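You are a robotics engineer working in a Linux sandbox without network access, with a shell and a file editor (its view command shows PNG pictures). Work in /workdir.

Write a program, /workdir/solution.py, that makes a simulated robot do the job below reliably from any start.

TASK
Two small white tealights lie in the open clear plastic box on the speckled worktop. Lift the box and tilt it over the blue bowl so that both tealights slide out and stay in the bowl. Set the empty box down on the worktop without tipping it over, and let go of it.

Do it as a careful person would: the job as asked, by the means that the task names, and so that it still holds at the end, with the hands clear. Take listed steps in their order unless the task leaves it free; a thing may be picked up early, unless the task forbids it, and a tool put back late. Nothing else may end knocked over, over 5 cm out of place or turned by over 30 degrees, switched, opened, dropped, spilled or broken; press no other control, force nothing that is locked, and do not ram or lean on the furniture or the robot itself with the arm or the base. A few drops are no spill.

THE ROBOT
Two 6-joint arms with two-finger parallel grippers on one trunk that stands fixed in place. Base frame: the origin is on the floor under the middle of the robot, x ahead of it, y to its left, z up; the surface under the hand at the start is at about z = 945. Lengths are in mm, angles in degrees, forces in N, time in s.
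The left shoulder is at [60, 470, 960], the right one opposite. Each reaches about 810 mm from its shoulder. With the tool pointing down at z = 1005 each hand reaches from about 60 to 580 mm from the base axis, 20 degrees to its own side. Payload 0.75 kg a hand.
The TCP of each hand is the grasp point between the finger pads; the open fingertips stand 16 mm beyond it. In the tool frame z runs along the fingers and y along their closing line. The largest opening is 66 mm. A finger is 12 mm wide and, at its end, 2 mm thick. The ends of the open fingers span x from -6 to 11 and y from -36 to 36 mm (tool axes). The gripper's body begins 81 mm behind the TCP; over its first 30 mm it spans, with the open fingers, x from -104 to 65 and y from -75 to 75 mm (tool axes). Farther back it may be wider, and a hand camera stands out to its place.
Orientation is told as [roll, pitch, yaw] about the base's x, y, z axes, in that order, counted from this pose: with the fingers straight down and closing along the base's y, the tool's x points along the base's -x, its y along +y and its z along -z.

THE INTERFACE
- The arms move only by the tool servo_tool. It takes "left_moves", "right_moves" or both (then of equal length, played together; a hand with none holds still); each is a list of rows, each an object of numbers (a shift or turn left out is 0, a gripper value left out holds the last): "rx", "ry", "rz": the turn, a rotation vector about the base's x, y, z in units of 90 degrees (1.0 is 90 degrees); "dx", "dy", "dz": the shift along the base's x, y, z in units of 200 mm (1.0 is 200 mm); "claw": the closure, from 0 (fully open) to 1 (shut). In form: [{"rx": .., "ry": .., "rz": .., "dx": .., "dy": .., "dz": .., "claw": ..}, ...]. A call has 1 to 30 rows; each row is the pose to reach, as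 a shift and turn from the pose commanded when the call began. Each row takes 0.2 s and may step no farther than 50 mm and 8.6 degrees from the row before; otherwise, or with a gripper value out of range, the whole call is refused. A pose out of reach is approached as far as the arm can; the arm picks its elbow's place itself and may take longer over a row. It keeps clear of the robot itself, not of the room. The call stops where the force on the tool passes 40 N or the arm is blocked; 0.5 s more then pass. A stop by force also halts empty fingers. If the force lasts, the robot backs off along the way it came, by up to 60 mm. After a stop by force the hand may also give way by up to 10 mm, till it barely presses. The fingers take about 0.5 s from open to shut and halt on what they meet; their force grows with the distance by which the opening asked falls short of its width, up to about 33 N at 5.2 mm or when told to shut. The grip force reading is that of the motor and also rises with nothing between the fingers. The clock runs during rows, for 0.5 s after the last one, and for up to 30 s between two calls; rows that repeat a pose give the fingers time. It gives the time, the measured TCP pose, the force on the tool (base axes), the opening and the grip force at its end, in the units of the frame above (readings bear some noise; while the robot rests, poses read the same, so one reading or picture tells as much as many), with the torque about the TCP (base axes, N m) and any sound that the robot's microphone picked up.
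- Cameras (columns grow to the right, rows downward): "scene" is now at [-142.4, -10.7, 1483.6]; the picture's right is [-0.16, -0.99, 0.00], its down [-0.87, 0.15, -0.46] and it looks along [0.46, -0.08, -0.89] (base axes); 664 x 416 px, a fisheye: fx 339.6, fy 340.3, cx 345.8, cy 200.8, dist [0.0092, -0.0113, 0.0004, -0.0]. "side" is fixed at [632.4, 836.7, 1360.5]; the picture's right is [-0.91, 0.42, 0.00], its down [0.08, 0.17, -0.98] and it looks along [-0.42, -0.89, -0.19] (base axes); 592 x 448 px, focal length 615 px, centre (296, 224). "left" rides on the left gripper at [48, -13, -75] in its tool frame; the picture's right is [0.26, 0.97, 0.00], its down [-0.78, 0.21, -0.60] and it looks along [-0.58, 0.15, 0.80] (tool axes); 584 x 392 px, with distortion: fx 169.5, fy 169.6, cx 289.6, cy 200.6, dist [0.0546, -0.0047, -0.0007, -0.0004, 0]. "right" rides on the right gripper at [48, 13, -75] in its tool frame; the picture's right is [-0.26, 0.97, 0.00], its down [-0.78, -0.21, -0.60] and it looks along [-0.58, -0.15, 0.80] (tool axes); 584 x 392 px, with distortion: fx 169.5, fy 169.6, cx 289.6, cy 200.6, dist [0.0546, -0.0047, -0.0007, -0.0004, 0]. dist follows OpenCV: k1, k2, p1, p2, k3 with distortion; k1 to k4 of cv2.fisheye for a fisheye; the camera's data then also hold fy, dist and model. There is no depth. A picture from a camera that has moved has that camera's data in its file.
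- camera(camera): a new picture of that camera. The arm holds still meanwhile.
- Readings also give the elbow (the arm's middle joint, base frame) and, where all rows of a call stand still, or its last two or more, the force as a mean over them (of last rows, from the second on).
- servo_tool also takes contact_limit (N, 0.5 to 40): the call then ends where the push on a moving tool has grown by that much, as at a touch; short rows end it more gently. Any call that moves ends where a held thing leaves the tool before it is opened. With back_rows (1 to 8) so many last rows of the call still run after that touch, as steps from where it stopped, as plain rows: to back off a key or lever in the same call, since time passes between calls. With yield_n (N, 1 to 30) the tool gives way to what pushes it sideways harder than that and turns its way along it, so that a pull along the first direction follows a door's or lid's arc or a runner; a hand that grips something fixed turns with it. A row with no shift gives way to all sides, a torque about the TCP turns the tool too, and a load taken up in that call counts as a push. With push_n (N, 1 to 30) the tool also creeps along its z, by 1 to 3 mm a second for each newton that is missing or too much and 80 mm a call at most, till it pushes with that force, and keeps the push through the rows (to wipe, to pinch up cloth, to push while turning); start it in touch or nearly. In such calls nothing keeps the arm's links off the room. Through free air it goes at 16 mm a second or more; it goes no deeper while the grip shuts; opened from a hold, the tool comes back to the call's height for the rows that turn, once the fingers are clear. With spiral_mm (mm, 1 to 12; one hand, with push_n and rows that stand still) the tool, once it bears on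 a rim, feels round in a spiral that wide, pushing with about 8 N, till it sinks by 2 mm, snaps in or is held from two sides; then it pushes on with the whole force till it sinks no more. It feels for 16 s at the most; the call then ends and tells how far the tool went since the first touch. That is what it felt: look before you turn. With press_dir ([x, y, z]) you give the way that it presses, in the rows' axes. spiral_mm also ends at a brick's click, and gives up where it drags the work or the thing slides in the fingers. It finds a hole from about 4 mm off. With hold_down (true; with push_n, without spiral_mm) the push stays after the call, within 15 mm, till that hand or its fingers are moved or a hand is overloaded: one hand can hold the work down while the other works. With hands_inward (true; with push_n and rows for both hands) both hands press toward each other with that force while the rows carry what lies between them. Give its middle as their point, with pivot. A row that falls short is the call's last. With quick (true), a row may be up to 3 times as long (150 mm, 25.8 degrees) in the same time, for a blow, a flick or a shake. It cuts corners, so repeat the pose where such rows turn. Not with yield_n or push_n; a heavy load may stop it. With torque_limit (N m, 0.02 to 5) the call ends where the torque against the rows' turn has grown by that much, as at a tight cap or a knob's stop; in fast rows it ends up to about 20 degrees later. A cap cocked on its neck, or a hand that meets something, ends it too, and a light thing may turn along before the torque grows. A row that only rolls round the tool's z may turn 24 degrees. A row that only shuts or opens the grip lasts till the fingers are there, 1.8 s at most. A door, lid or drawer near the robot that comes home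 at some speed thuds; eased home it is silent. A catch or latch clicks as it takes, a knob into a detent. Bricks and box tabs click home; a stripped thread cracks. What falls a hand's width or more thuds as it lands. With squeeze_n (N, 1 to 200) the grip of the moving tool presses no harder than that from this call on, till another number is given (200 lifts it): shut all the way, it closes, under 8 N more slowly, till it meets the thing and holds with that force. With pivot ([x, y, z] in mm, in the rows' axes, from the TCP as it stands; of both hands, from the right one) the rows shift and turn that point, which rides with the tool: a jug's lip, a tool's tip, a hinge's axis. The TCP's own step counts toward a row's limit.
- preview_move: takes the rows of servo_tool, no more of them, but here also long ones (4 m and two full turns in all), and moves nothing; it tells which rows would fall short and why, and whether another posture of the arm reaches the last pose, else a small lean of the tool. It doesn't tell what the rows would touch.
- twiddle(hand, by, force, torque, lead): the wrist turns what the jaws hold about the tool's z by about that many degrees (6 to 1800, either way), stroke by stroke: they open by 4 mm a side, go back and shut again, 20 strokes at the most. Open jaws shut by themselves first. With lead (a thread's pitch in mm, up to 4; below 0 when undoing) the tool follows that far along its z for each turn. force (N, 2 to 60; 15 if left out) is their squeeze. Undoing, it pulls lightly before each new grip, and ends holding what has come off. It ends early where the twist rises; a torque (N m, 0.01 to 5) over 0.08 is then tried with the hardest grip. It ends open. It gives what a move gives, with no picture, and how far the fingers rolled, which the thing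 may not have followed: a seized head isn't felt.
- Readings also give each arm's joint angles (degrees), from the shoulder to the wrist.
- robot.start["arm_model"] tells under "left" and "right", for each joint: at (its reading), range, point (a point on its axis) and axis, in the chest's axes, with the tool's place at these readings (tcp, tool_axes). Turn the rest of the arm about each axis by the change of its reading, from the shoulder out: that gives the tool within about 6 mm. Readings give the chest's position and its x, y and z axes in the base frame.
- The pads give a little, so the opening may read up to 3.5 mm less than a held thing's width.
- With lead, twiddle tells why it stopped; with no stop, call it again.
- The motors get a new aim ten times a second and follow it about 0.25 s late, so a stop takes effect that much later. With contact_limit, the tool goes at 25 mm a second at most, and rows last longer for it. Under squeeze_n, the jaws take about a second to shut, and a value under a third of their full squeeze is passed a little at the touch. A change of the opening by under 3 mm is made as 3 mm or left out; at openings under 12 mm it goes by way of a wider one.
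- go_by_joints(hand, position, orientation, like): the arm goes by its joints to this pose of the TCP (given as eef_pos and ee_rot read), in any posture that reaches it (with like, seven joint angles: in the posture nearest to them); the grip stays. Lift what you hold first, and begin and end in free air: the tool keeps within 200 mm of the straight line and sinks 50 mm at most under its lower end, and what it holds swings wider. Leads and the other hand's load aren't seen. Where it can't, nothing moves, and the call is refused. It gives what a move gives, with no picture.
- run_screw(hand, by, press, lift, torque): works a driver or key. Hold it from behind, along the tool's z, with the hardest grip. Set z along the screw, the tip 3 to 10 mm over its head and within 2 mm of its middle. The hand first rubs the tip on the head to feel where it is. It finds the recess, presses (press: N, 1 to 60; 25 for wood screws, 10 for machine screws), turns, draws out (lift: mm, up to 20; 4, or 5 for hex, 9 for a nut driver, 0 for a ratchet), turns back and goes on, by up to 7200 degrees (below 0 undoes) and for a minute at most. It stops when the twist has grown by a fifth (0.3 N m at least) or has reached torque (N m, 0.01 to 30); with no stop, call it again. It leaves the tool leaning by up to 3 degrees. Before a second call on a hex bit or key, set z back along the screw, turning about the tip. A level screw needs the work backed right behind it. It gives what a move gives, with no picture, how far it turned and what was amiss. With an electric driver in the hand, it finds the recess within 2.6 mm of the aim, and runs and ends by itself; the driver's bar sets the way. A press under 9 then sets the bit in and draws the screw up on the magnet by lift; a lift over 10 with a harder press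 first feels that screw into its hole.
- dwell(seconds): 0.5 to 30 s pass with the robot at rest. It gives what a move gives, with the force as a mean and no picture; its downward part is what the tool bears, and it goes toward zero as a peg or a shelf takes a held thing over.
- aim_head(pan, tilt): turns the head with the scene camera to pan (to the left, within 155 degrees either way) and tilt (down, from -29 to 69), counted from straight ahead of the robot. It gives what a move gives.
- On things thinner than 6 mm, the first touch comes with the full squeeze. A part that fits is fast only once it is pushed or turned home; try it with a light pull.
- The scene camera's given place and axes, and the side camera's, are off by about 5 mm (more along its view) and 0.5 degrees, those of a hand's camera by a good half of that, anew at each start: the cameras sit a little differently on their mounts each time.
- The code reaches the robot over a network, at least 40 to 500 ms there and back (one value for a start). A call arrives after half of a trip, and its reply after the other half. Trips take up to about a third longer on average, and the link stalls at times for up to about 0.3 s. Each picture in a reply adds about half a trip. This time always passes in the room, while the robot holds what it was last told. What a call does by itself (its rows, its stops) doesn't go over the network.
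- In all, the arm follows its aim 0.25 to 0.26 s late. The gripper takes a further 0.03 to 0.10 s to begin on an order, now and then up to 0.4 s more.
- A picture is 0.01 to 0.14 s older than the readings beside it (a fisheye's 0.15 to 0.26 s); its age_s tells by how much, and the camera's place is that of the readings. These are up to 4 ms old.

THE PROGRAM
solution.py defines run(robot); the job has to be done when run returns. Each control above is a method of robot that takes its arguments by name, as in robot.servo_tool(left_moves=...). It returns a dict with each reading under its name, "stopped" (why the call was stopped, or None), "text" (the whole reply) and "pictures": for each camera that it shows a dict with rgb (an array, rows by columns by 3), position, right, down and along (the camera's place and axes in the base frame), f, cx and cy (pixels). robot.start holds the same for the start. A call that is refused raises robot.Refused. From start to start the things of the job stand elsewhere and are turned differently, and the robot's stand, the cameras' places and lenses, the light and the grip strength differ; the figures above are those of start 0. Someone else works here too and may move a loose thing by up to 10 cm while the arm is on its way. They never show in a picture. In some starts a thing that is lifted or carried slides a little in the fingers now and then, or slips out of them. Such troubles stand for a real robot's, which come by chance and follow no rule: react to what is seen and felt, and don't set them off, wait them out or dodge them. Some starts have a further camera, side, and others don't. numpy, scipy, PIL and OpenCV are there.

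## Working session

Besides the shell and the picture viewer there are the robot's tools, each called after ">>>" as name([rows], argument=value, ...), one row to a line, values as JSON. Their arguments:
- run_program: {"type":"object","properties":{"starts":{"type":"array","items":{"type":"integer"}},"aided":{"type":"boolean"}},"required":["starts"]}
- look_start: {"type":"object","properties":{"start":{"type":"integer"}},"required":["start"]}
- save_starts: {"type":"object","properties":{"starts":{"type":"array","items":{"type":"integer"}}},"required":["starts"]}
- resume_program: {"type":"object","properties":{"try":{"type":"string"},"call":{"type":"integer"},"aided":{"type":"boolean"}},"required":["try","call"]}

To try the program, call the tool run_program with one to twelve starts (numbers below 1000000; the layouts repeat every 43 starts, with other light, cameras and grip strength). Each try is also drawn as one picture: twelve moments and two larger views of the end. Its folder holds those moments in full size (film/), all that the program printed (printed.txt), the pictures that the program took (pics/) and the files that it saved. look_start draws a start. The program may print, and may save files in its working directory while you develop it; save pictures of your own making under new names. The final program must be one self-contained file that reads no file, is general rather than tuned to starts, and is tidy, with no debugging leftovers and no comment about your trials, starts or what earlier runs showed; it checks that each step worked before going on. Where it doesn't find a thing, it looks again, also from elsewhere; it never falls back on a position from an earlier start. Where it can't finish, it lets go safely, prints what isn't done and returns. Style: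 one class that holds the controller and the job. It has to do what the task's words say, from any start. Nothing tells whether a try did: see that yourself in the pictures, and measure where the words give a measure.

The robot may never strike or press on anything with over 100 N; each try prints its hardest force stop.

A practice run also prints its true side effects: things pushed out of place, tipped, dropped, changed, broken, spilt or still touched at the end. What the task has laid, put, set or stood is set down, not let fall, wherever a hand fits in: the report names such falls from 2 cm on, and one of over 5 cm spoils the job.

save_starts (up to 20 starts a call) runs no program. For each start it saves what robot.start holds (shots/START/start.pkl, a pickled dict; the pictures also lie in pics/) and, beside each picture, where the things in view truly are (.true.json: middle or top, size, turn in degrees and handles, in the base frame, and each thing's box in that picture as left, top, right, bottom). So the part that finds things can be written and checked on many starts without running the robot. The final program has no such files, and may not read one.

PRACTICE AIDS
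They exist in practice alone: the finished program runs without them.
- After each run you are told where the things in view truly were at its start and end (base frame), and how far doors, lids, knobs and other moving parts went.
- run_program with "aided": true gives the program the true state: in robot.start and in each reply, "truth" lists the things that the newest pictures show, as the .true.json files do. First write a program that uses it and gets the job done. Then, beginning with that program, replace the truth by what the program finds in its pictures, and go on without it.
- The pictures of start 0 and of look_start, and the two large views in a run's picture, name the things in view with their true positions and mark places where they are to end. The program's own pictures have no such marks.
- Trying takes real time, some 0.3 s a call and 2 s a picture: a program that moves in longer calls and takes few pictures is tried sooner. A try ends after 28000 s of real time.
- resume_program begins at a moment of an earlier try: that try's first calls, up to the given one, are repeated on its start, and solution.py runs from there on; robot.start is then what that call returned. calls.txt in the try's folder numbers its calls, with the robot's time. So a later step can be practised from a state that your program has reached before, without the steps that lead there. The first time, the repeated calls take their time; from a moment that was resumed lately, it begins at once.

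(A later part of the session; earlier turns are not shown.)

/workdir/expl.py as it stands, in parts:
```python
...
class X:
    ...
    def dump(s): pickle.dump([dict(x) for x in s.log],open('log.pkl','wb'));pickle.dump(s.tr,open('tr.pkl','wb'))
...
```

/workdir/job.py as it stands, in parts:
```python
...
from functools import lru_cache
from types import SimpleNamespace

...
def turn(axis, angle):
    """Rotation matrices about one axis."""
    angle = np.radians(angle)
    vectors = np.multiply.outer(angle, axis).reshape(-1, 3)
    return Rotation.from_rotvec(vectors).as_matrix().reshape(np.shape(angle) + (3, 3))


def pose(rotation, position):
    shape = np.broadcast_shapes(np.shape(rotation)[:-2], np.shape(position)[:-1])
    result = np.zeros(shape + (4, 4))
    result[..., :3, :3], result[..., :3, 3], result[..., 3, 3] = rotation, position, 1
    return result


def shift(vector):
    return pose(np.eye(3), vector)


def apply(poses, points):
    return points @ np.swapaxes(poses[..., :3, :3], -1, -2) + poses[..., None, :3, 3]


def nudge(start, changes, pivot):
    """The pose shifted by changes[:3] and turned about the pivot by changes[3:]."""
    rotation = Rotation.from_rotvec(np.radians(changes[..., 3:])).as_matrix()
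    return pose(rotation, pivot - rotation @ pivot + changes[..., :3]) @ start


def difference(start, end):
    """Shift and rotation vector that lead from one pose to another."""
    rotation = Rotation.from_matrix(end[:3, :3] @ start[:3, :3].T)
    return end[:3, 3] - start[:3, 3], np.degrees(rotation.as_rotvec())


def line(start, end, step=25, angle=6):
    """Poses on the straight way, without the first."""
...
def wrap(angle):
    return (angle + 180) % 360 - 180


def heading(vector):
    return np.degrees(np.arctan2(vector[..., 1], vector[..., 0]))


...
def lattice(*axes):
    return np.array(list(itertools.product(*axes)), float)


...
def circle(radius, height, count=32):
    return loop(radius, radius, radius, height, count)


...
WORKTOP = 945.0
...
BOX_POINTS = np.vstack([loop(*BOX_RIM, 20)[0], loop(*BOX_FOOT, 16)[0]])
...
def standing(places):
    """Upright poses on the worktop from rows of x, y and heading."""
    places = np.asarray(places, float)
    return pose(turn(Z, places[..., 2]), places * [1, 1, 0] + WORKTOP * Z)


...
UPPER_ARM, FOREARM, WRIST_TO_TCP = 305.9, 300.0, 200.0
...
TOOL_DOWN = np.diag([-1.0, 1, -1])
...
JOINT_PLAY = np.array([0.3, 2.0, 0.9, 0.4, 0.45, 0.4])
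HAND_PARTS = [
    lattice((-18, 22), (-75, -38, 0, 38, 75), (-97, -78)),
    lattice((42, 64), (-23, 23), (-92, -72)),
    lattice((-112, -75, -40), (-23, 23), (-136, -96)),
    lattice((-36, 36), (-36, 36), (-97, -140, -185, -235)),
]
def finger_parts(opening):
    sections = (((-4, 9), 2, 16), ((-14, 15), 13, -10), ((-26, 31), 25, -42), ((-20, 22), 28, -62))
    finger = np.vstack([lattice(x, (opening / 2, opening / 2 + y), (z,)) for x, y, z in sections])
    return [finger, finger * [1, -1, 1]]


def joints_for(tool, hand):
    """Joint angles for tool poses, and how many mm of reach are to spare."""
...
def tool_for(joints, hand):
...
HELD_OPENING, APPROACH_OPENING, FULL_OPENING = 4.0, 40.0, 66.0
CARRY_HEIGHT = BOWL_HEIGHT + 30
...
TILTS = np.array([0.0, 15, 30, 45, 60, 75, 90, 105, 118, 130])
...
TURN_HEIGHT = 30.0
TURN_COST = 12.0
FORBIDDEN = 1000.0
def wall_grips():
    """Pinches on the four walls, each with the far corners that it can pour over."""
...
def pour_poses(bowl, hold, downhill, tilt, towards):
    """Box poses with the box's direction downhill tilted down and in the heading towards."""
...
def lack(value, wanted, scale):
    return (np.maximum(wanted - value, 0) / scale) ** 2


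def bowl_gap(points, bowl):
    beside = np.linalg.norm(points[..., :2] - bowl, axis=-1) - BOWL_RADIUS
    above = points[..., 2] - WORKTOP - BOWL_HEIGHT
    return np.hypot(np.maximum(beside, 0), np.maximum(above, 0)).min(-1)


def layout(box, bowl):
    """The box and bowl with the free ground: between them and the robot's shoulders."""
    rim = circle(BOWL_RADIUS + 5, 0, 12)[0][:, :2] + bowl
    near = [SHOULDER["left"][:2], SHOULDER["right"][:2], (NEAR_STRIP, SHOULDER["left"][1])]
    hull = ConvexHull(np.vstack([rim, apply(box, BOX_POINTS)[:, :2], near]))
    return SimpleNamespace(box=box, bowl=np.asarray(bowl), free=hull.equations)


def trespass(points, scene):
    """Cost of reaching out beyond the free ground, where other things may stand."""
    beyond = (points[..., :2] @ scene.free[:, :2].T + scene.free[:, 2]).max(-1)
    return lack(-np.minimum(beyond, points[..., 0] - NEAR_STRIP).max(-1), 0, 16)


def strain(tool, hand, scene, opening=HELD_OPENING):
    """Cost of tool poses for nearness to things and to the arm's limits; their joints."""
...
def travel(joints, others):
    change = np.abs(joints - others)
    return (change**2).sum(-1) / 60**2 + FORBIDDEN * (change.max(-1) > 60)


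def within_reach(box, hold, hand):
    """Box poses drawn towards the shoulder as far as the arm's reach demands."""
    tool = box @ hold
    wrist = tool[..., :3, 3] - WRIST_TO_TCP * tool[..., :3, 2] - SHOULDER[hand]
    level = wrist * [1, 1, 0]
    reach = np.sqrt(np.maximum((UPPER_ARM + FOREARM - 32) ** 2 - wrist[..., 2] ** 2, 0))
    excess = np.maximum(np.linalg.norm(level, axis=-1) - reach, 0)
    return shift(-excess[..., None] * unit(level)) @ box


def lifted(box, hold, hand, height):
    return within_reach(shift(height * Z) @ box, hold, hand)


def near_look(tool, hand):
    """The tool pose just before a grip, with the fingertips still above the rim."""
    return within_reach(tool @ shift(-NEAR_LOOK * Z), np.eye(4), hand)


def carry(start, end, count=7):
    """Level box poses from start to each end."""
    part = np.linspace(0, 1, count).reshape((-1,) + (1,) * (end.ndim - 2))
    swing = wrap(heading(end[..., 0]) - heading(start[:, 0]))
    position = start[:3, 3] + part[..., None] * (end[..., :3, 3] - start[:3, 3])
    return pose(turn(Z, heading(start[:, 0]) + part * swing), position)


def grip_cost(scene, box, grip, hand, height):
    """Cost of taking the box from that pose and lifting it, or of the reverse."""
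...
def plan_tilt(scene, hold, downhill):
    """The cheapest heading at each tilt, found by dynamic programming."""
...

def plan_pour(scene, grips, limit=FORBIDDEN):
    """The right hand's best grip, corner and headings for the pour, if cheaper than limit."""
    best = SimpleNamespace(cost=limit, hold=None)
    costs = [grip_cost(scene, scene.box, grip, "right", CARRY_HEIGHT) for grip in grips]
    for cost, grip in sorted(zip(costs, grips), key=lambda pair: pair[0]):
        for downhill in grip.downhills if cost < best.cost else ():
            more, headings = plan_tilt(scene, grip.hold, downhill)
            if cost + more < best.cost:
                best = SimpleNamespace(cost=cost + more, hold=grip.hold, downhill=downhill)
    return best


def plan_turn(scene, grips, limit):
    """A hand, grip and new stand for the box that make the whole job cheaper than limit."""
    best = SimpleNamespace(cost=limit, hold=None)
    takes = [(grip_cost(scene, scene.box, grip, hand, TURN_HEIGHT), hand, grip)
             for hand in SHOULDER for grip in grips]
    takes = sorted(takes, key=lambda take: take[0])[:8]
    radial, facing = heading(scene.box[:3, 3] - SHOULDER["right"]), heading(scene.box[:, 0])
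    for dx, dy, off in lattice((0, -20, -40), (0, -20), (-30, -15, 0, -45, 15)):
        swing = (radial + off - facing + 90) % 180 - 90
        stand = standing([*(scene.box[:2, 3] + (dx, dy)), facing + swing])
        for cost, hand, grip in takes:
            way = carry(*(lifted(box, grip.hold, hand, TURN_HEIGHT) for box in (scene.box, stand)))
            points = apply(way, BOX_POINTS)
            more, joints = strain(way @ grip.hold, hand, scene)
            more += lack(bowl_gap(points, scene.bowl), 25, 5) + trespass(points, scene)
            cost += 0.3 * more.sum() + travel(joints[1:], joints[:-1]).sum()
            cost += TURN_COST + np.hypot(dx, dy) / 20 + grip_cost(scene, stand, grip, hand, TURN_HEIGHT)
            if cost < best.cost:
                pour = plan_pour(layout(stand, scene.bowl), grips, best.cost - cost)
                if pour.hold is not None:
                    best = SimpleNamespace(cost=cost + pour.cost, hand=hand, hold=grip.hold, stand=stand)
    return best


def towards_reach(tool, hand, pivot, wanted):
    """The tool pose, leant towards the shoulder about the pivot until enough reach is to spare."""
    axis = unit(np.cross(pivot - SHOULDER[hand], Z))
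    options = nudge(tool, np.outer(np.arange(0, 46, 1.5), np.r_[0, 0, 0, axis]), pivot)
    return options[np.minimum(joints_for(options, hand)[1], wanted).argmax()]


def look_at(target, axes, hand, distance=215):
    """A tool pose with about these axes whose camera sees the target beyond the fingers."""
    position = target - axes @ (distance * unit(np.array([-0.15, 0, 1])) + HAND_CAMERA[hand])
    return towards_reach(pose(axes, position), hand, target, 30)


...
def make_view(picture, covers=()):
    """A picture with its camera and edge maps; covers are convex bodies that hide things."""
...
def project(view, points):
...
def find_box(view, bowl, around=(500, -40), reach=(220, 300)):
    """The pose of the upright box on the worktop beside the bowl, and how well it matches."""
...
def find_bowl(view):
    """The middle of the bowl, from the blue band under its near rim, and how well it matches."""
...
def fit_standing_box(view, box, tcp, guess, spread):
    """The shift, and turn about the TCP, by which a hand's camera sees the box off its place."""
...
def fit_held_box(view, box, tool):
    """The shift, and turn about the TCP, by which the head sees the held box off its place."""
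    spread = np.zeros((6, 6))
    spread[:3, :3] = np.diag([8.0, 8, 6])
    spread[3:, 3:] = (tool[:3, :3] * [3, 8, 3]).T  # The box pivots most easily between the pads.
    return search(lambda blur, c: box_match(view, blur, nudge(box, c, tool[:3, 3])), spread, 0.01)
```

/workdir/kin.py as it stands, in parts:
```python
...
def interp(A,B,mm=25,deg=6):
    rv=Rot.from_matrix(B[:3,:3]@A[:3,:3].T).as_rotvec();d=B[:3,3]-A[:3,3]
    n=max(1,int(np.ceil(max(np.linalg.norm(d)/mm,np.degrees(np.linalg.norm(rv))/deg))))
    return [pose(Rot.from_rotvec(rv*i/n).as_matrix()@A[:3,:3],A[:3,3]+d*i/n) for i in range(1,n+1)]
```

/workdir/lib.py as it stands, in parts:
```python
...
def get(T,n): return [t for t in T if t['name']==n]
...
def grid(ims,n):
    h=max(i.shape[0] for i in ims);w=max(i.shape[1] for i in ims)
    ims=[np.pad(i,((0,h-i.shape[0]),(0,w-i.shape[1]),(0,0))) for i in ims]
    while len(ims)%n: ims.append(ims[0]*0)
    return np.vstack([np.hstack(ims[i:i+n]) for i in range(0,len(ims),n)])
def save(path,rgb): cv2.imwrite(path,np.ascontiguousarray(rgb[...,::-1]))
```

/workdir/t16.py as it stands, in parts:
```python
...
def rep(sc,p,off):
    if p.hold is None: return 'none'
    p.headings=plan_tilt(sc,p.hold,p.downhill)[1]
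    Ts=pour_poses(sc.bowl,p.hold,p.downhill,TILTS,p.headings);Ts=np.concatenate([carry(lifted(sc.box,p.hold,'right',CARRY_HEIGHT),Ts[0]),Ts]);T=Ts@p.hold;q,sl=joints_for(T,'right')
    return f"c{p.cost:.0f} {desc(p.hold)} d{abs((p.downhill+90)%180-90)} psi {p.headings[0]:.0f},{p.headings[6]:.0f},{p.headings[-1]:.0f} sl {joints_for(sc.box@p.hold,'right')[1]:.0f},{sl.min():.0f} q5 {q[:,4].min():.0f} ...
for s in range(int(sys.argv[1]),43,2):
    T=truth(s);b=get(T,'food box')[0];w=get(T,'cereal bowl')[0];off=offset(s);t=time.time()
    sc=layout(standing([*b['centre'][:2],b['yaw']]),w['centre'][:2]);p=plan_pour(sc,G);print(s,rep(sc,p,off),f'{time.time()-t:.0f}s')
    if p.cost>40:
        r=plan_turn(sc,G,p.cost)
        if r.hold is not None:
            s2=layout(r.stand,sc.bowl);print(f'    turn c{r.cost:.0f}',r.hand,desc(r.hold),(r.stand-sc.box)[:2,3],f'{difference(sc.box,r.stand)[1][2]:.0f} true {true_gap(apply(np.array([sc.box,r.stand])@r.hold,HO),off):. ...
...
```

```bash
cd /workdir && python - <<'E'
s=open('job.py').read()
a=s.index("def plan_turn(");b=s.index("def towards_reach(")
s=s[:a]+'''def shift_cost(scene, stand, grip, hand):
    """Cost of moving the box, just off the worktop, to a new stand."""
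    way = carry(*(lifted(box, grip.hold, hand, TURN_HEIGHT) for box in (scene.box, stand)))
    points = apply(way, BOX_POINTS)
    cost, joints = strain(way @ grip.hold, hand, scene)
    cost += lack(bowl_gap(points, scene.bowl), 25, 5) + trespass(points, scene)
    cost = 0.3 * cost.sum() + travel(joints[1:], joints[:-1]).sum()
    cost += np.linalg.norm(difference(scene.box, stand)[0]) / 20
    return cost + grip_cost(scene, stand, grip, hand, TURN_HEIGHT)


def plan_turn(scene, grips, limit):
    """A hand, grip and new stand for the box that make the whole job cheaper than limit."""
    takes = [(TURN_COST + grip_cost(scene, scene.box, grip, hand, TURN_HEIGHT), hand, grip)
             for hand in SHOULDER for grip in grips]
    takes = [take for take in sorted(takes, key=itemgetter(0))[:6] if take[0] < limit]
    radial, now = heading(scene.box[:3, 3] - SHOULDER["right"]), heading(scene.box[:, 0])
    options = []
    for dx, dy, off in lattice(range(0, -101, -25), (0, -20), range(-45, 16, 15)) if takes else ():
        stand = standing([*(scene.box[:2, 3] + (dx, dy)), now + (radial + off - now + 90) % 180 - 90])
        options.append(min(((cost + shift_cost(scene, stand, grip, hand), hand, grip, stand)
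                            for cost, hand, grip in takes), key=itemgetter(0)))
    best = None
    for cost, hand, grip, stand in sorted(options, key=itemgetter(0))[:15]:
        pour = cost < limit and plan_pour(layout(stand, scene.bowl), grips, limit - cost)
        if pour:
            limit = cost + pour.cost
            best = SimpleNamespace(cost=limit, hand=hand, hold=grip.hold, stand=stand)
    return best


'''+s[b:]
a=s.index("def plan_pour(");b=s.index("def shift_cost(")
s=s[:a]+'''def plan_pour(scene, grips, limit=FORBIDDEN):
    """The right hand's best grip and corner for the pour, if any is cheaper than limit."""
    best = None
    costs = [grip_cost(scene, scene.box, grip, "right", CARRY_HEIGHT) for grip in grips]
    for cost, grip in sorted(zip(costs, grips), key=itemgetter(0)):
        for downhill in grip.downhills if cost < limit else ():
            total = cost + plan_tilt(scene, grip.hold, downhill)[0]
            if total < limit:
                limit = total
                best = SimpleNamespace(cost=total, hand="right", hold=grip.hold, downhill=downhill)
    return best


'''+s[b:]
s=s.replace("from types import","from operator import itemgetter\nfrom types import")
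open('job.py','w').write(s)
s=open('t16.py').read()
s=s.replace("if p.hold is None","if p is None").replace("if p.cost>40:","if not p or p.cost>20:").replace("plan_turn(sc,G,p.cost)","plan_turn(sc,G,p.cost if p else FORBIDDEN)").replace("if r.hold is not None:","if r:")
s=s.replace("for s in range(int(sys.argv[1]),43,2):","for s in [1,2,3,8,12,13,21,24,26,27,29,31,38,41][int(sys.argv[1])::2]:")
open('t16.py','w').write(s)
E
export OMP_NUM_THREADS=1 OPENBLAS_NUM_THREADS=1; (python t16.py 0 >/tmp/a0 2>&1 & python t16.py 1 >/tmp/a1 2>&1; wait); cat /tmp/a0 /tmp/a1
```

```text
1 c18 L30 d52 psi 20,130,130 sl 11,32 q5 79-108 bowl 88,22 true 214,113,56 0s
3 c25 S20 d52 psi 80,140,160 sl 18,32 q5 79-116 bowl 23,27 true 155,154,109 0s
    no turn
12 c25 L30 d25 psi 40,140,140 sl 12,32 q5 65-116 bowl 42,38 true 119,56,25 0s
    turn c19 left L15 [-25.   0.] -53 true 159,87 -> c6 L38 d52 psi 40,110,110 sl 40,28 q5 53-103 bowl 31,32 true 102,66,34 10s
21 none 0s
    turn c23 left S10 [0. 0.] 50 true 199,108 -> c9 L45 d52 psi 40,120,120 sl 73,32 q5 56-92 bowl 65,38 true 175,65,35 16s
26 c22 L30 d25 psi 50,130,150 sl 55,32 q5 64-116 bowl 13,38 true 126,76,23 0s
    no turn
29 c29 L30 d52 psi 20,120,120 sl 11,32 q5 79-109 bowl 54,22 true 123,73,41 1s
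    turn c20 left S10 [-25.   0.] 47 true 137,44 -> c4 L38 d52 psi 40,100,110 sl 104,33 q5 62-110 bowl 26,32 true 134,73,37 11s
38 c93 L45 d52 psi -40,-110,-120 sl 29,32 q5 22-78 bowl 84,40 true 178,11,39 0s
    turn c42 right L45 [-25. -20.] -20 true 178,106 -> c22 L45 d52 psi 40,140,130 sl 66,25 q5 53-88 bowl 30,38 true 154,66,22 5s
2 none 0s
    turn c19 left L38 [-50.   0.] 25 true 111,36 -> c3 L38 d52 psi 40,100,110 sl 33,32 q5 60-108 bowl 31,32 true 133,110,52 2s
8 c90 L45 d52 psi -60,-100,-110 sl 29,32 q5 21-82 bowl 58,40 true 198,86,89 0s
    turn c31 right L45 [-50.   0.] -17 true 198,126 -> c10 L38 d52 psi 40,120,120 sl 50,32 q5 59-102 bowl 18,32 true 194,133,84 4s
13 c31 S20 d25 psi -160,-200,-210 sl 16,22 q5 51-117 bowl 44,37 true 173,109,34 0s
    no turn
24 none 0s
    turn c38 left L38 [-100.    0.] -64 true 152,76 -> c12 L38 d52 psi 40,120,120 sl 53,32 q5 54-96 bowl 19,32 true 174,75,29 2s
27 none 0s
    turn c25 left L38 [-100.  -20.] -61 true 150,72 -> c6 L38 d52 psi 30,100,100 sl 43,32 q5 51-109 bowl 58,32 true 173,111,39 2s
31 none 0s
    turn c29 left L38 [-100.    0.] -37 true 165,100 -> c10 L38 d52 psi 40,120,120 sl 32,30 q5 54-97 bowl 27,32 true 176,97,50 4s
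41 c72 S28 d52 psi -40,-100,-100 sl 15,32 q5 65-119 bowl 35,34 true 73,92,68 0s
    turn c19 left S0 [-25.   0.] 53 true 183,83 -> c3 L38 d52 psi 40,110,120 sl 72,32 q5 63-105 bowl 33,32 true 167,105,49 6s
```

```bash
cd /workdir
cat >> job.py <<'E'


# ---------------------------------------------------------------- the job

HEAD_VIEWS = ((-8, 42), (-18, 36), (4, 48))
BOX_SEEN, BOWL_SEEN, BOX_SEEN_CLOSE, BOX_SEEN_HELD = 1.3, 0.45, 1.3, 1.0


def biased(tool, error):
    """How a true tool pose reads on an arm whose readings have this error."""
    return nudge(tool, error, tool[:3, 3])


class TealightPour:
    def __init__(self, robot):
        self.robot = robot
        self.readings = robot.start
        self.home = {hand: self.joints(hand) for hand in SHOULDER}
        self.slack = {hand: np.full(6, 0.5) for hand in SHOULDER}
        self.grips = wall_grips()
        self.held = None
        self.poured = False

    # ------------------------------------------------------------ moving

    def tool(self, hand):
        rotation = Rotation.from_euler("xyz", self.readings[hand + "_ee_rot"], degrees=True)
        return pose(rotation.as_matrix() @ TOOL_DOWN, self.readings[hand + "_eef_pos"])

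    def joints(self, hand):
        return joints_for(self.tool(hand), hand)[0]

    def servo(self, hand, rows):
        self.readings = self.robot.servo_tool(**{hand + "_moves": rows})
        if self.readings["stopped"]:
            self.slack[hand][:] = 0.5
            raise RuntimeError(f"the {hand} arm was stopped: {self.readings['stopped']}")

    def drive(self, hand, path):
        """Runs through joint angles, taking up each joint's play where it reverses."""
        path = np.vstack([self.joints(hand), path])
        slacks = [self.slack[hand]]
        for change in np.diff(path, axis=0):
            slacks.append(np.clip(slacks[-1] - change / 0.3, 0, 1))
        self.slack[hand] = slacks[-1]
        aims = tool_for(path - JOINT_PLAY * slacks, hand)
        aims = np.concatenate([aims[:1], *(line(a, b, 45, 8) for a, b in zip(aims, aims[1:]))])
        for first in range(0, len(aims) - 1, 30):
            changes = (difference(aims[first], aim) for aim in aims[first + 1:first + 31])
            self.servo(hand, [dict(zip(("dx", "dy", "dz", "rx", "ry", "rz"),
                                       np.r_[move / 200, spin / 90].tolist())) for move, spin in changes])

    def follow(self, hand, tools, step=20, angle=5, corrections=0):
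        """Goes straight from pose to pose, then corrects what is left of the way."""
        tools = within_reach(np.array([self.tool(hand), *tools]), np.eye(4), hand, 3)
        path = np.concatenate([line(a, b, step, angle) for a, b in zip(tools, tools[1:])])
        self.drive(hand, joints_for(path, hand)[0])
        move, spin = difference(self.tool(hand), tools[-1])
        if corrections and (np.linalg.norm(move) > 3 or np.linalg.norm(spin) > 1.5):
            self.follow(hand, tools[-1:], step, angle, corrections - 1)

    def swing(self, hand, *targets):
        """Goes through free air by the joints."""
        targets = [self.joints(hand), *targets]
        self.drive(hand, np.vstack([np.linspace(a, b, int(np.abs(b - a).max() / 5) + 2)[1:]
                                    for a, b in zip(targets, targets[1:])]))

    def folded(self, hand, waist):
        return np.r_[waist, self.home[hand][1:]]

    def reach_out(self, hand, tool):
        """Turns the folded arm towards a pose first, so that it passes nothing at its side."""
        joints = joints_for(tool, hand)[0]
        self.swing(hand, self.folded(hand, joints[0]), joints)

    def park(self, hand):
        if np.abs(self.joints(hand) - self.home[hand]).max() > 5:
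            self.swing(hand, self.folded(hand, self.joints(hand)[0]), self.home[hand])

    def set_fingers(self, hand, opening):
        self.servo(hand, [{"claw": 1 - opening / FULL_OPENING}] * 3)

    def pinches_wall(self, hand):
        return 1 < self.readings[hand + "_opening"] < 9

    # ------------------------------------------------------------ looking

    def head_view(self):
        covers = []
        for hand in SHOULDER:
            tool = self.tool(hand)
            parts = HAND_PARTS + finger_parts(self.readings[hand + "_opening"])
            ends = [tool[:3, 3] - WRIST_TO_TCP * tool[:3, 2], self.readings[hand + "_elbow"]]
            forearm = (np.array(ends)[:, None] + lattice(*[(-30, 30)] * 3)).reshape(-1, 3)
            covers += [forearm, *(apply(tool, part) for part in parts)]
        return make_view(self.robot.camera(camera="scene")["pictures"]["scene"], covers)

    def hand_view(self, hand):
        fingers = [apply(self.tool(hand), part) for part in finger_parts(self.readings[hand + "_opening"])]
        return make_view(self.robot.camera(camera=hand)["pictures"][hand], fingers)

    def survey(self):
        """Finds the bowl and the standing box, turning the head if need be."""
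        for pan, tilt in HEAD_VIEWS * 2:
            self.readings = self.robot.aim_head(pan=pan, tilt=tilt)
            self.robot.dwell(seconds=0.5)
            view = self.head_view()
            bowl, bowl_score = find_bowl(view)
            box, box_score = find_box(view, bowl)
            if bowl_score > BOWL_SEEN and box_score > BOX_SEEN:
                return layout(box, bowl)
        raise LookupError("the bowl and the upright box can't both be seen")

    def check_unmoved(self, scene):
        view = self.head_view()
        bowl, score = find_bowl(view)
        if score > BOWL_SEEN and np.linalg.norm(bowl - scene.bowl) > 15:
            raise RuntimeError("the bowl has been moved")
        box, score = find_box(view, scene.bowl, scene.box[:2, 3], (110, 110))
        move, spin = difference(scene.box, box)
        if score > BOX_SEEN and (np.linalg.norm(move) > 12 or abs(wrap(2 * spin[2])) > 16):
            raise RuntimeError("the box has been moved")

    def measure_error(self, hand, box, guess, spread):
        """The error of the arm's readings, from where its camera sees the standing box."""
        pivot = self.tool(hand)[:3, 3] - guess[:3]
        error, score = fit_standing_box(self.hand_view(hand), box, pivot, guess, spread)
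        if score < BOX_SEEN_CLOSE:
            raise RuntimeError("the hand's camera doesn't see the box in its place")
        return error

    # ------------------------------------------------------------ handling the box

    def take(self, scene, hand, hold):
        tool = scene.box @ hold
        self.reach_out(hand, look_at(scene.box[:3, 3] + 30 * Z, tool[:3, :3], hand))
        self.check_unmoved(scene)
        error = self.measure_error(hand, scene.box, np.zeros(6), (12, 10, 7, 3, 3, 3))
        self.follow(hand, [near_look(biased(tool, error), hand)], corrections=1)
        error = self.measure_error(hand, scene.box, error, (5, 5, 5, 2, 2, 2))
        tool = biased(tool, error)
        tool = towards_reach(tool, hand, tool[:3, 3], 8)
        self.set_fingers(hand, APPROACH_OPENING)
        self.follow(hand, [tool @ shift(-35 * Z), tool], 12, corrections=3)
        self.set_fingers(hand, 0)
        if not self.pinches_wall(hand):
            raise RuntimeError("the fingers have missed the wall of the box")
        hold = np.linalg.inv(shift(error[:3]) @ scene.box) @ self.tool(hand)
        self.held = SimpleNamespace(hand=hand, hold=hold, offset=error[:3], ground=error[:3], box=scene.box)

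    def move_box(self, boxes, step=20, angle=5, corrections=0):
        held = self.held
        self.follow(held.hand, shift(held.offset) @ boxes @ held.hold, step, angle, corrections)
        if not self.pinches_wall(held.hand):
            raise RuntimeError("the box has slipped out of the fingers")

    def held_box(self):
        held = self.held
        return shift(-held.offset) @ self.tool(held.hand) @ np.linalg.inv(held.hold)

    def rise(self, box, height):
        """Box poses from the worktop up to a height."""
        above = [lifted(box, self.held.hold, self.held.hand, part * height) for part in (1 / 3, 2 / 3, 1)]
        return np.array([box, *above])

    def watch_box(self, view):
        """Corrects where the box is believed to be, as the arm sags and the box slides."""
        box, tool = self.held_box(), shift(-self.held.offset) @ self.tool(self.held.hand)
        change, score = fit_held_box(view, box, tool)
        if score > BOX_SEEN_HELD:
            self.held.offset = self.held.offset - change[:3]
            self.held.hold = np.linalg.inv(nudge(box, change * [0, 0, 0, 1, 1, 1], tool[:3, 3])) @ tool

    def put(self, stand, height):
        held = self.held
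        way = self.rise(stand, height)[::-1]
        self.move_box(carry(lifted(self.held_box(), held.hold, held.hand, 0), way[0])[1:], corrections=1)
        self.move_box(np.array([*way[1:], shift(-3 * Z) @ stand]), 10, corrections=1)
        self.let_go(held.hand)

    def let_go(self, hand):
        self.held = None
        self.set_fingers(hand, APPROACH_OPENING)
        tool = self.tool(hand)
        self.follow(hand, [tool @ shift(-35 * Z), near_look(tool, hand),
                           within_reach(shift(60 * Z) @ near_look(tool, hand), np.eye(4), hand)])
        self.set_fingers(hand, FULL_OPENING)

    def pour(self, scene, downhill):
        held, start = self.held, self.held.hold
        way = self.rise(scene.box, CARRY_HEIGHT)
        self.move_box(way[1:], 12, corrections=1)
        view = self.head_view()
        self.watch_box(view)
        bowl, score = find_bowl(view)
        if score > BOWL_SEEN and np.linalg.norm(bowl - scene.bowl) > 15:
            scene = layout(scene.box, bowl)
        headings = plan_tilt(scene, start, downhill)[1]

        def tilted(tilts):
            return pour_poses(scene.bowl, held.hold, downhill, tilts, np.interp(tilts, TILTS, headings))

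        self.move_box(carry(way[-1], tilted(np.zeros(1))[0]))
        for low, high in ((0, 45), (45, 75), (75, 90)):
            self.move_box(tilted(np.arange(low, high + 1, 3.0)), corrections=1)
            self.watch_box(self.head_view())
        self.move_box(tilted(np.array([90.0])), corrections=1)
        self.move_box(tilted(np.arange(92, TILTS[-1] + 1, 2.0)))
        self.readings = self.robot.dwell(seconds=1)
        self.head_view()
        self.hand_view("right")
        self.move_box(tilted(np.arange(TILTS[-1], -1, -5.0)), angle=7)
        self.hand_view("right")
        self.poured = True
        held.hold, held.offset = start, held.ground
        self.put(scene.box, CARRY_HEIGHT)

    def attempt(self):
        scene = self.survey()
        pour = plan_pour(scene, self.grips)
        cost = pour.cost if pour else FORBIDDEN
        aside = cost > 2 * TURN_COST and plan_turn(scene, self.grips, cost)
        if aside:
            self.take(scene, aside.hand, aside.hold)
            self.move_box(self.rise(scene.box, TURN_HEIGHT)[1:], 12, corrections=1)
            self.put(aside.stand, TURN_HEIGHT)
            self.park(aside.hand)
        elif pour:
            self.take(scene, "right", pour.hold)
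            self.pour(scene, pour.downhill)
            self.hand_view("right")
            axes = turn(Z, heading(scene.bowl - SHOULDER["right"][:2])) @ turn(Y, -15) @ TOOL_DOWN
            self.swing("right", joints_for(look_at(np.array([*scene.bowl, WORKTOP + 30]), axes, "right", 240), "right")[0])
            self.hand_view("right")
            self.park("right")
            self.head_view()
        else:
            raise LookupError("the box is out of reach")

    def run(self):
        for _ in range(4):
            try:
                self.attempt()
            except RuntimeError as trouble:
                print("Trouble:", trouble)
                for hand in SHOULDER:
                    if np.abs(self.joints(hand) - self.home[hand]).max() > 5:
                        self.let_go(hand)
                        self.park(hand)
            if self.poured:
                return


def run(robot):
    TealightPour(robot).run()
E
python - <<'E'
s=open('/workdir/job.py').read()
s=s.replace("def within_reach(box, hold, hand):","def within_reach(box, hold, hand, spare=32):").replace("FOREARM - 32) ** 2","FOREARM - spare) ** 2")
open('/workdir/job.py','w').write(s)
E
cat > dev.py <<'E'
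import sys,pickle,traceback,importlib.util
import numpy as np
import job
LOG=[]
class Spy:
    def __init__(s,r): s._r=r;s.start=r.start;s.Refused=r.Refused;LOG.append(dict(k='start',r=dict(r.start)))
    def __getattr__(s,n):
        f=getattr(s._r,n)
        def g(**kw):
            r=f(**kw);LOG.append(dict(k=n,kw=kw,r=dict(r),who=[x.name for x in traceback.extract_stack() if x.filename.endswith('job.py')]));return r
        return g
def spy(name):
    f=getattr(job,name)
    def g(*a,**k):
        r=f(*a,**k)
        if sys._getframe(1).f_code.co_qualname.startswith('Tealight'):
            LOG.append(dict(k=name,a=[x for x in a if not hasattr(x,'edges') and not isinstance(x,list)],out=r,who=[x.name for x in traceback.extract_stack() if x.filename.endswith('job.py')]))
        return r
    setattr(job,name,g)
for n in dir(job):
    if n.startswith(('find_','fit_','plan_','count_')): spy(n)
_f=job.TealightPour.follow
def follow(s,hand,tools,*a,**k):
    try: _f(s,hand,tools,*a,**k)
    finally: LOG.append(dict(k='follow',want=np.array(tools[-1]),got=s.tool(hand),hand=hand,held=s.held and dict(vars(s.held)),who=[x.name for x in traceback.extract_stack() if x.filename.endswith('job.py')]))
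job.TealightPour.follow=follow
def run(robot):
    try: job.run(Spy(robot))
    finally: pickle.dump(LOG,open('log.pkl','wb'))
E
cat > solution.py <<'E'
import sys; sys.path.insert(0,'/workdir')
from dev import run
E
python -c "import dev"
```

```text
(no output)
```

>>> run_program(starts=[0,18], aided=true)

```text
start 0: the program ran to its end; ended at 83 s after 42 calls; force stops 0; side effects: none; picture: runs/008_start0/film.png
truly, at the start (base frame, mm): food box middle [375.0, 2.0, 975.0], turned 163.0 degrees; cereal bowl middle [377.0, -178.0, 979.0], turned 163.0 degrees; tealight middle [404.0, -7.0, 957.0], turned 73.0 degrees; tealight middle [346.0, 11.0, 957.0], turned 73.0 degrees; mixer dial middle [429.0, -480.0, 989.0], turned to 0.0 degrees (shut 0.0, open 90.0); jug mixer plug middle [370.0, -678.0, 1100.0], turned -180.0 degrees; jug mixer cord middle [423.0, -634.0, 972.0]; mixer jug middle [568.0, -420.0, 1129.0], turned -90.0 degrees; front large ring knob middle [290.0, 490.0, 872.0], turned to 0.0 degrees (shut 0.0, open 150.0); front small ring knob middle [290.0, 375.0, 872.0], turned to 0.0 degrees (shut 0.0, open 150.0); mixer lid middle [620.0, -420.0, 1260.0], turned -90.0 degrees; back small ring knob middle [290.0, 260.0, 872.0], turned to 0.0 degrees (shut 0.0, open 150.0); jug mixer middle [594.0, -420.0, 1101.0], turned -90.0 degrees; oven mode dial middle [284.0, 472.0, 755.0], turned to 0.0 degrees (shut 0.0, open 270.0); top corner unit drawer middle [524.0, -350.0, 814.0], slid to 0.0 (shut 0.0, open 475.0); back large ring knob middle [290.0, 145.0, 872.0], turned to 0.0 degrees (shut 0.0, open 150.0)
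truly, at the end (base frame, mm): food box middle [373.0, -7.0, 975.0], turned 165.0 degrees; cereal bowl middle [377.0, -178.0, 979.0], turned 163.0 degrees; tealight middle [388.0, -153.0, 968.0], turned -128.0 degrees; tealight middle [366.0, -186.0, 961.0], turned -50.0 degrees; mixer dial middle [429.0, -480.0, 989.0], turned to 0.0 degrees (shut 0.0, open 90.0); jug mixer plug middle [370.0, -678.0, 1100.0], turned -180.0 degrees; jug mixer cord middle [423.0, -634.0, 972.0]; mixer jug middle [568.0, -420.0, 1129.0], turned -90.0 degrees; front large ring knob middle [290.0, 490.0, 872.0], turned to 0.0 degrees (shut 0.0, open 150.0); front small ring knob middle [290.0, 375.0, 872.0], turned to 0.0 degrees (shut 0.0, open 150.0); mixer lid middle [620.0, -420.0, 1260.0], turned -90.0 degrees; back small ring knob middle [290.0, 260.0, 872.0], turned to 0.0 degrees (shut 0.0, open 150.0); jug mixer middle [594.0, -420.0, 1101.0], turned -90.0 degrees; oven mode dial middle [284.0, 472.0, 755.0], turned to 0.0 degrees (shut 0.0, open 270.0); top corner unit drawer middle [524.0, -350.0, 814.0], slid to 0.0 (shut 0.0, open 475.0); back large ring knob middle [290.0, 145.0, 872.0], turned to 0.0 degrees (shut 0.0, open 150.0)
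truly, parts that move: mixer dial turns from 0 (shut) to 90 (open) degrees: 0 at the start, 0 to 0 on the way, 0 at the end; front large ring knob turns from 0 (shut) to 150 (open) degrees: 0 at the start, 0 to 0 on the way, 0 at the end; front small ring knob turns from 0 (shut) to 150 (open) degrees: 0 at the start, 0 to 0 on the way, 0 at the end; back small ring knob turns from 0 (shut) to 150 (open) degrees: 0 at the start, 0 to 0 on the way, 0 at the end; oven mode dial turns from 0 (shut) to 270 (open) degrees: 0 at the start, 0 to 0 on the way, 0 at the end; top corner unit drawer slides from 0 (shut) to 475 (open) mm: 0 at the start, 0 to 0 on the way, 0 at the end; back large ring knob turns from 0 (shut) to 150 (open) degrees: 0 at the start, 0 to 0 on the way, 0 at the end; oven temperature dial turns from 0 (shut) to 260 (open) degrees: 0 at the start, 0 to 0 on the way, 0 at the end

start 18: the program ran to its end; ended at 98 s after 45 calls; force stops 0; side effects: none; picture: runs/008_start18/film.png
truly, at the start (base frame, mm): food box middle [463.0, -16.0, 975.0], turned 134.0 degrees; cereal bowl middle [447.0, -219.0, 979.0], turned -88.0 degrees; tealight middle [484.0, -38.0, 957.0], turned 44.0 degrees; tealight middle [442.0, 6.0, 957.0], turned 44.0 degrees; mixer dial middle [529.0, -530.0, 989.0], turned to 0.0 degrees (shut 0.0, open 90.0); front large ring knob middle [390.0, 440.0, 872.0], turned to 0.0 degrees (shut 0.0, open 150.0); jug mixer plug middle [470.0, -728.0, 1100.0], turned -180.0 degrees; front small ring knob middle [390.0, 325.0, 872.0], turned to 0.0 degrees (shut 0.0, open 150.0); jug mixer cord middle [523.0, -684.0, 972.0]; mixer jug middle [668.0, -470.0, 1129.0], turned -90.0 degrees; back small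 ring knob middle [390.0, 210.0, 872.0], turned to 0.0 degrees (shut 0.0, open 150.0); mixer lid middle [720.0, -470.0, 1260.0], turned -90.0 degrees; oven mode dial middle [384.0, 423.0, 755.0], turned to 0.0 degrees (shut 0.0, open 270.0); jug mixer middle [694.0, -470.0, 1101.0], turned -90.0 degrees
truly, at the end (base frame, mm): food box middle [462.0, -16.0, 975.0], turned 134.0 degrees; cereal bowl middle [447.0, -219.0, 979.0], turned -88.0 degrees; tealight middle [442.0, -220.0, 961.0], turned 77.0 degrees; tealight middle [432.0, -196.0, 974.0], turned -4.0 degrees; mixer dial middle [529.0, -530.0, 989.0], turned to 0.0 degrees (shut 0.0, open 90.0); front large ring knob middle [390.0, 440.0, 872.0], turned to 0.0 degrees (shut 0.0, open 150.0); jug mixer plug middle [470.0, -728.0, 1100.0], turned -180.0 degrees; front small ring knob middle [390.0, 325.0, 872.0], turned to 0.0 degrees (shut 0.0, open 150.0); jug mixer cord middle [523.0, -684.0, 972.0]; mixer jug middle [668.0, -470.0, 1129.0], turned -90.0 degrees; back small ring knob middle [390.0, 210.0, 872.0], turned to 0.0 degrees (shut 0.0, open 150.0); oven mode dial middle [384.0, 423.0, 755.0], turned to 0.0 degrees (shut 0.0, open 270.0); mixer lid middle [720.0, -470.0, 1260.0], turned -90.0 degrees
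truly, parts that move: mixer dial turns from 0 (shut) to 90 (open) degrees: 0 at the start, 0 to 0 on the way, 0 at the end; front large ring knob turns from 0 (shut) to 150 (open) degrees: 0 at the start, 0 to 0 on the way, 0 at the end; front small ring knob turns from 0 (shut) to 150 (open) degrees: 0 at the start, 0 to 0 on the way, 0 at the end; back small ring knob turns from 0 (shut) to 150 (open) degrees: 0 at the start, 0 to 0 on the way, 0 at the end; oven mode dial turns from 0 (shut) to 270 (open) degrees: 0 at the start, 0 to 0 on the way, 0 at the end; back large ring knob turns from 0 (shut) to 150 (open) degrees: 0 at the start, 0 to 0 on the way, 0 at the end; oven temperature dial turns from 0 (shut) to 260 (open) degrees: 0 at the start, 0 to 0 on the way, 0 at the end; top corner unit drawer slides from 0 (shut) to 475 (open) mm: 0 at the start, 0 to 0 on the way, 0 at the end
```

```bash
cd /workdir && cp job.py v/job_v1.py && cat > an.py <<'E'
import sys,pickle,glob
from job import *
from lib import grid,save
np.set_printoptions(precision=0,suppress=True,linewidth=200)
def load(d): return pickle.load(open(f'{d}/log.pkl','rb'))
def things(r,n):
    T=r.get('truth') or []; T=T['things'] if isinstance(T,dict) else T
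    return [t for t in T if t['name']==n]
def I(v): return '['+' '.join(f'{x:.0f}' for x in np.ravel(v))+']'
if __name__=='__main__':
  for d in sys.argv[1:]:
    print('==',d);L=load(d);tb=None
    for e in L:
        k=e['k'];w=e.get('who',[''])
        if k=='camera':
            t=things(e['r'],'food box');tb=t[0] if t else None
        if k=='servo_tool':
            r=e['r'];last=r
            if r['stopped'] or r.get('heard'): print('  !',w[-4:],r['stopped'],r.get('heard'))
        if k=='follow' and w[-1]!='follow':
            m,s=difference(e['want'],e['got']);h=e['hand']
            print('  follow',w[-2:],I(m),I(s),'op',last[h+'_opening'],'F',I(last[h+'_force']),'spare',I(joints_for(e['got'],h)[1]))
        if k=='fit_standing_box': print('  standing',I(e['out'][0]),f"{e['out'][1]:.2f}")
        if k=='fit_held_box':
            B=e['a'][0];G=nudge(B,e['out'][0],e['a'][1][:3,3]);c=lambda B:apply(B,np.array([[0,0,30.]]))[0]
            print('  held',I(e['out'][0]),f"{e['out'][1]:.2f}",*(['before-true',I(c(B)-tb['centre']),'after-true',I(c(G)-tb['centre'])] if tb else []))
        if k=='find_bowl': print('  bowl',I(e['out'][0]),f"{e['out'][1]:.2f}")
        if k=='find_box': print('  box',I(e['out'][0][:2,3]),I(heading(e['out'][0][:,0])),f"{e['out'][1]:.2f}",tb and tb['centre'])
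E
python an.py runs/008_start0 runs/008_start18; python - <<'E'
import pickle
L=pickle.load(open('/workdir/runs/008_start0/log.pkl','rb'))
c=[e for e in L if e['k']=='camera'];print(len(c),[e['kw']['camera'] for e in c]);print([t for t in c[6]['r']['truth'] if t['name'] in('food box',)])
E
```

```text
== runs/008_start0
  bowl [376 -179] 0.80
  box [373 2] [162] 2.20 [375.0, 2.0, 975.0]
  bowl [519 -210] 0.08
  box [251 -42] [88] 0.83 [375.0, 2.0, 975.0]
  standing [2 -14 -4 1 3 -2] 2.15
  follow ['attempt', 'take'] [2 -1 -1] [-0 -0 0] op 66.0 F [5 20 3] spare [78]
  standing [3 -14 -5 2 2 -2] 1.56
  follow ['attempt', 'take'] [0 -0 1] [0 0 -0] op 40.1 F [0 2 5] spare [94]
  follow ['pour', 'move_box'] [0 -1 0] [-0 0 0] op 2.9 F [-8 -20 -10] spare [50]
  held [1 -5 -4 -4 -13 -3] 0.65 before-true [-2 7 -1] after-true [5 -1 -4]
  bowl [377 -177] 0.55
  follow ['pour', 'move_box'] [-1 -1 5] [0 -0 0] op 2.9 F [7 11 4] spare [195]
  follow ['pour', 'move_box'] [0 0 -1] [-0 0 -0] op 2.9 F [1 2 -8] spare [86]
  held [1 -4 0 -1 -5 0] 1.25 before-true [-6 7 2] after-true [-2 2 0]
  follow ['pour', 'move_box'] [-1 -1 -0] [0 1 0] op 2.9 F [12 14 5] spare [100]
  held [-1 -1 -1 0 1 -2] 0.77 before-true [-0 -0 3] after-true [-2 -1 2]
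  follow ['pour', 'move_box'] [-1 -0 -1] [0 -0 -0] op 2.9 F [9 15 2] spare [135]
  held [-17 -1 -9 -4 1 -7] 0.10 before-true [1 -2 3] after-true [-20 -4 -4]
  follow ['pour', 'move_box'] [-0 0 -2] [-0 -0 -0] op 2.9 F [0 -2 3] spare [134]
  follow ['pour', 'move_box'] [1 0 -3] [-0 0 0] op 2.9 F [1 1 4] spare [158]
  follow ['pour', 'move_box'] [-0 -1 7] [0 0 -0] op 2.4 F [10 10 5] spare [193]
  follow ['put', 'move_box'] [-0 1 -3] [-1 0 -0] op 2.4 F [1 2 -9] spare [51]
  follow ['put', 'move_box'] [-0 -1 2] [0 0 -0] op 2.4 F [-1 2 6] spare [95]
  follow ['put', 'let_go'] [-0 1 1] [1 0 0] op 40.3 F [-5 -18 -8] spare [54]
== runs/008_start18
  bowl [464 -228] 0.84
  box [478 -24] [132] 2.03 [463.0, -16.0, 975.0]
  bowl [465 -228] 0.84
  box [477 -25] [134] 2.14 [463.0, -16.0, 975.0]
  standing [-11 0 16 5 3 2] 2.14
  follow ['attempt', 'take'] [-1 0 1] [-0 0 -0] op 66.0 F [-18 -12 -10] spare [31]
  standing [-14 1 15 6 3 2] 1.86
  follow ['attempt', 'take'] [-1 1 -0] [0 0 -0] op 40.0 F [-19 -15 -8] spare [30]
  follow ['pour', 'move_box'] [-0 -0 1] [-0 -0 -0] op 3.5 F [2 3 -7] spare [32]
  held [-2 4 -0 0 -0 1] 1.44 before-true [14 -12 1] after-true [12 -7 1]
  bowl [464 -228] 0.85
  follow ['pour', 'move_box'] [-3 -1 9] [-0 -1 0] op 3.5 F [15 9 7] spare [157]
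  follow ['pour', 'move_box'] [1 1 -1] [-0 0 -0] op 3.5 F [10 6 4] spare [29]
  held [13 -6 9 -5 2 -3] 1.09 before-true [9 -1 -14] after-true [22 -11 -8]
  follow ['pour', 'move_box'] [-0 1 -2] [0 0 0] op 3.5 F [16 15 8] spare [80]
  held [7 6 3 -7 -5 3] 0.49 before-true [23 -15 -15] after-true [30 -10 -11]
  follow ['pour', 'move_box'] [-1 -1 1] [0 -0 0] op 3.5 F [1 0 3] spare [91]
  held [3 10 -2 9 13 -4] 0.09 before-true [23 -20 -19] after-true [22 -11 -29]
  follow ['pour', 'move_box'] [-0 0 -1] [-0 0 -0] op 3.5 F [-11 -14 -10] spare [89]
  follow ['pour', 'move_box'] [0 -1 1] [0 0 -0] op 3.5 F [2 2 4] spare [171]
  follow ['pour', 'move_box'] [1 -3 3] [-0 0 -0] op 3.5 F [15 8 5] spare [177]
  follow ['put', 'move_box'] [0 1 -2] [-0 0 -0] op 3.5 F [-8 -6 -10] spare [33]
  follow ['put', 'move_box'] [0 -1 1] [0 -0 -0] op 2.9 F [-23 -18 -6] spare [31]
  follow ['put', 'let_go'] [0 1 -1] [-0 1 0] op 39.8 F [8 5 -2] spare [30]
14 ['scene', 'scene', 'right', 'right', 'scene', 'scene', 'scene', 'scene', 'scene', 'right', 'right', 'right', 'right', 'scene']
[{'name': 'food box', 'centre': [389.0, -230.0, 1100.0], 'size': [162.0, 90.0, 61.0], 'yaw': -141.0, 'tilt': 77, 'foot_top_z': [1010.0, 1191.0]}]
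```

View /workdir/runs/008_start18/film.png

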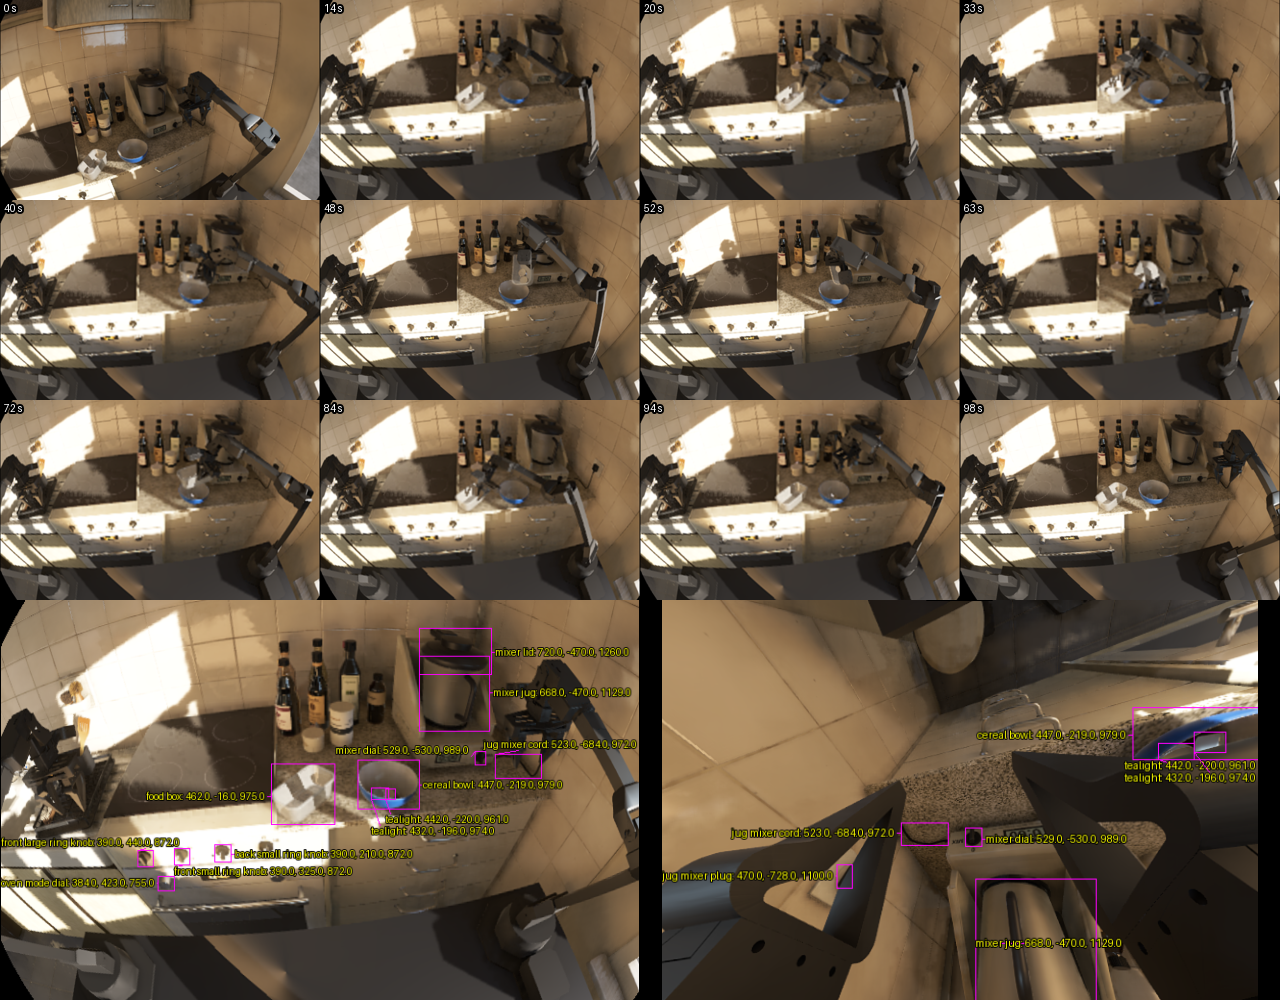

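```bash
cd /workdir && cat > sh.py <<'E'
from an import *
def dots(im,v,P,k,col):
    for q in project(v,P): 
        if abs(q).max()<3000: cv2.circle(im,tuple((q*k+(k-1)/2).round().astype(int).tolist()),1,col,-1)
def held(ds,k=2):
    ims=[]
    for d in ds:
        for e in load(d):
            if e['k']=='camera': p=e['r']['pictures'][e['kw']['camera']]
            if e['k']=='fit_held_box':
                v=make_view(p);B=e['a'][0];G=nudge(B,e['out'][0],e['a'][1][:3,3])
                im=cv2.resize(p['rgb'],None,fx=k,fy=k,interpolation=cv2.INTER_CUBIC);dots(im,v,apply(B,BOX_POINTS),k,(255,0,0));dots(im,v,apply(G,BOX_POINTS),k,(0,255,0))
                u=(project(v,apply(B,np.array([[0,0,30.]]))[0])*k).astype(int);ims.append(im[max(u[1]-130,0):u[1]+190,u[0]-160:u[0]+160])
    return ims
def hands(ds,sl):
    ims=[]
    for d in ds: ims+=[e['r']['pictures']['right']['rgb'][:260,110:470] for e in load(d) if e['k']=='camera' and e['kw']['camera']=='right'][sl]
    return ims
if __name__=='__main__':
    ds=sys.argv[1:];save('v/m1.png',grid(held(ds,3),4));save('v/m2.png',grid(hands(ds,slice(-4,None)),4))
E
python sh.py runs/008_start0 runs/008_start18
```

```text
(no output)
```

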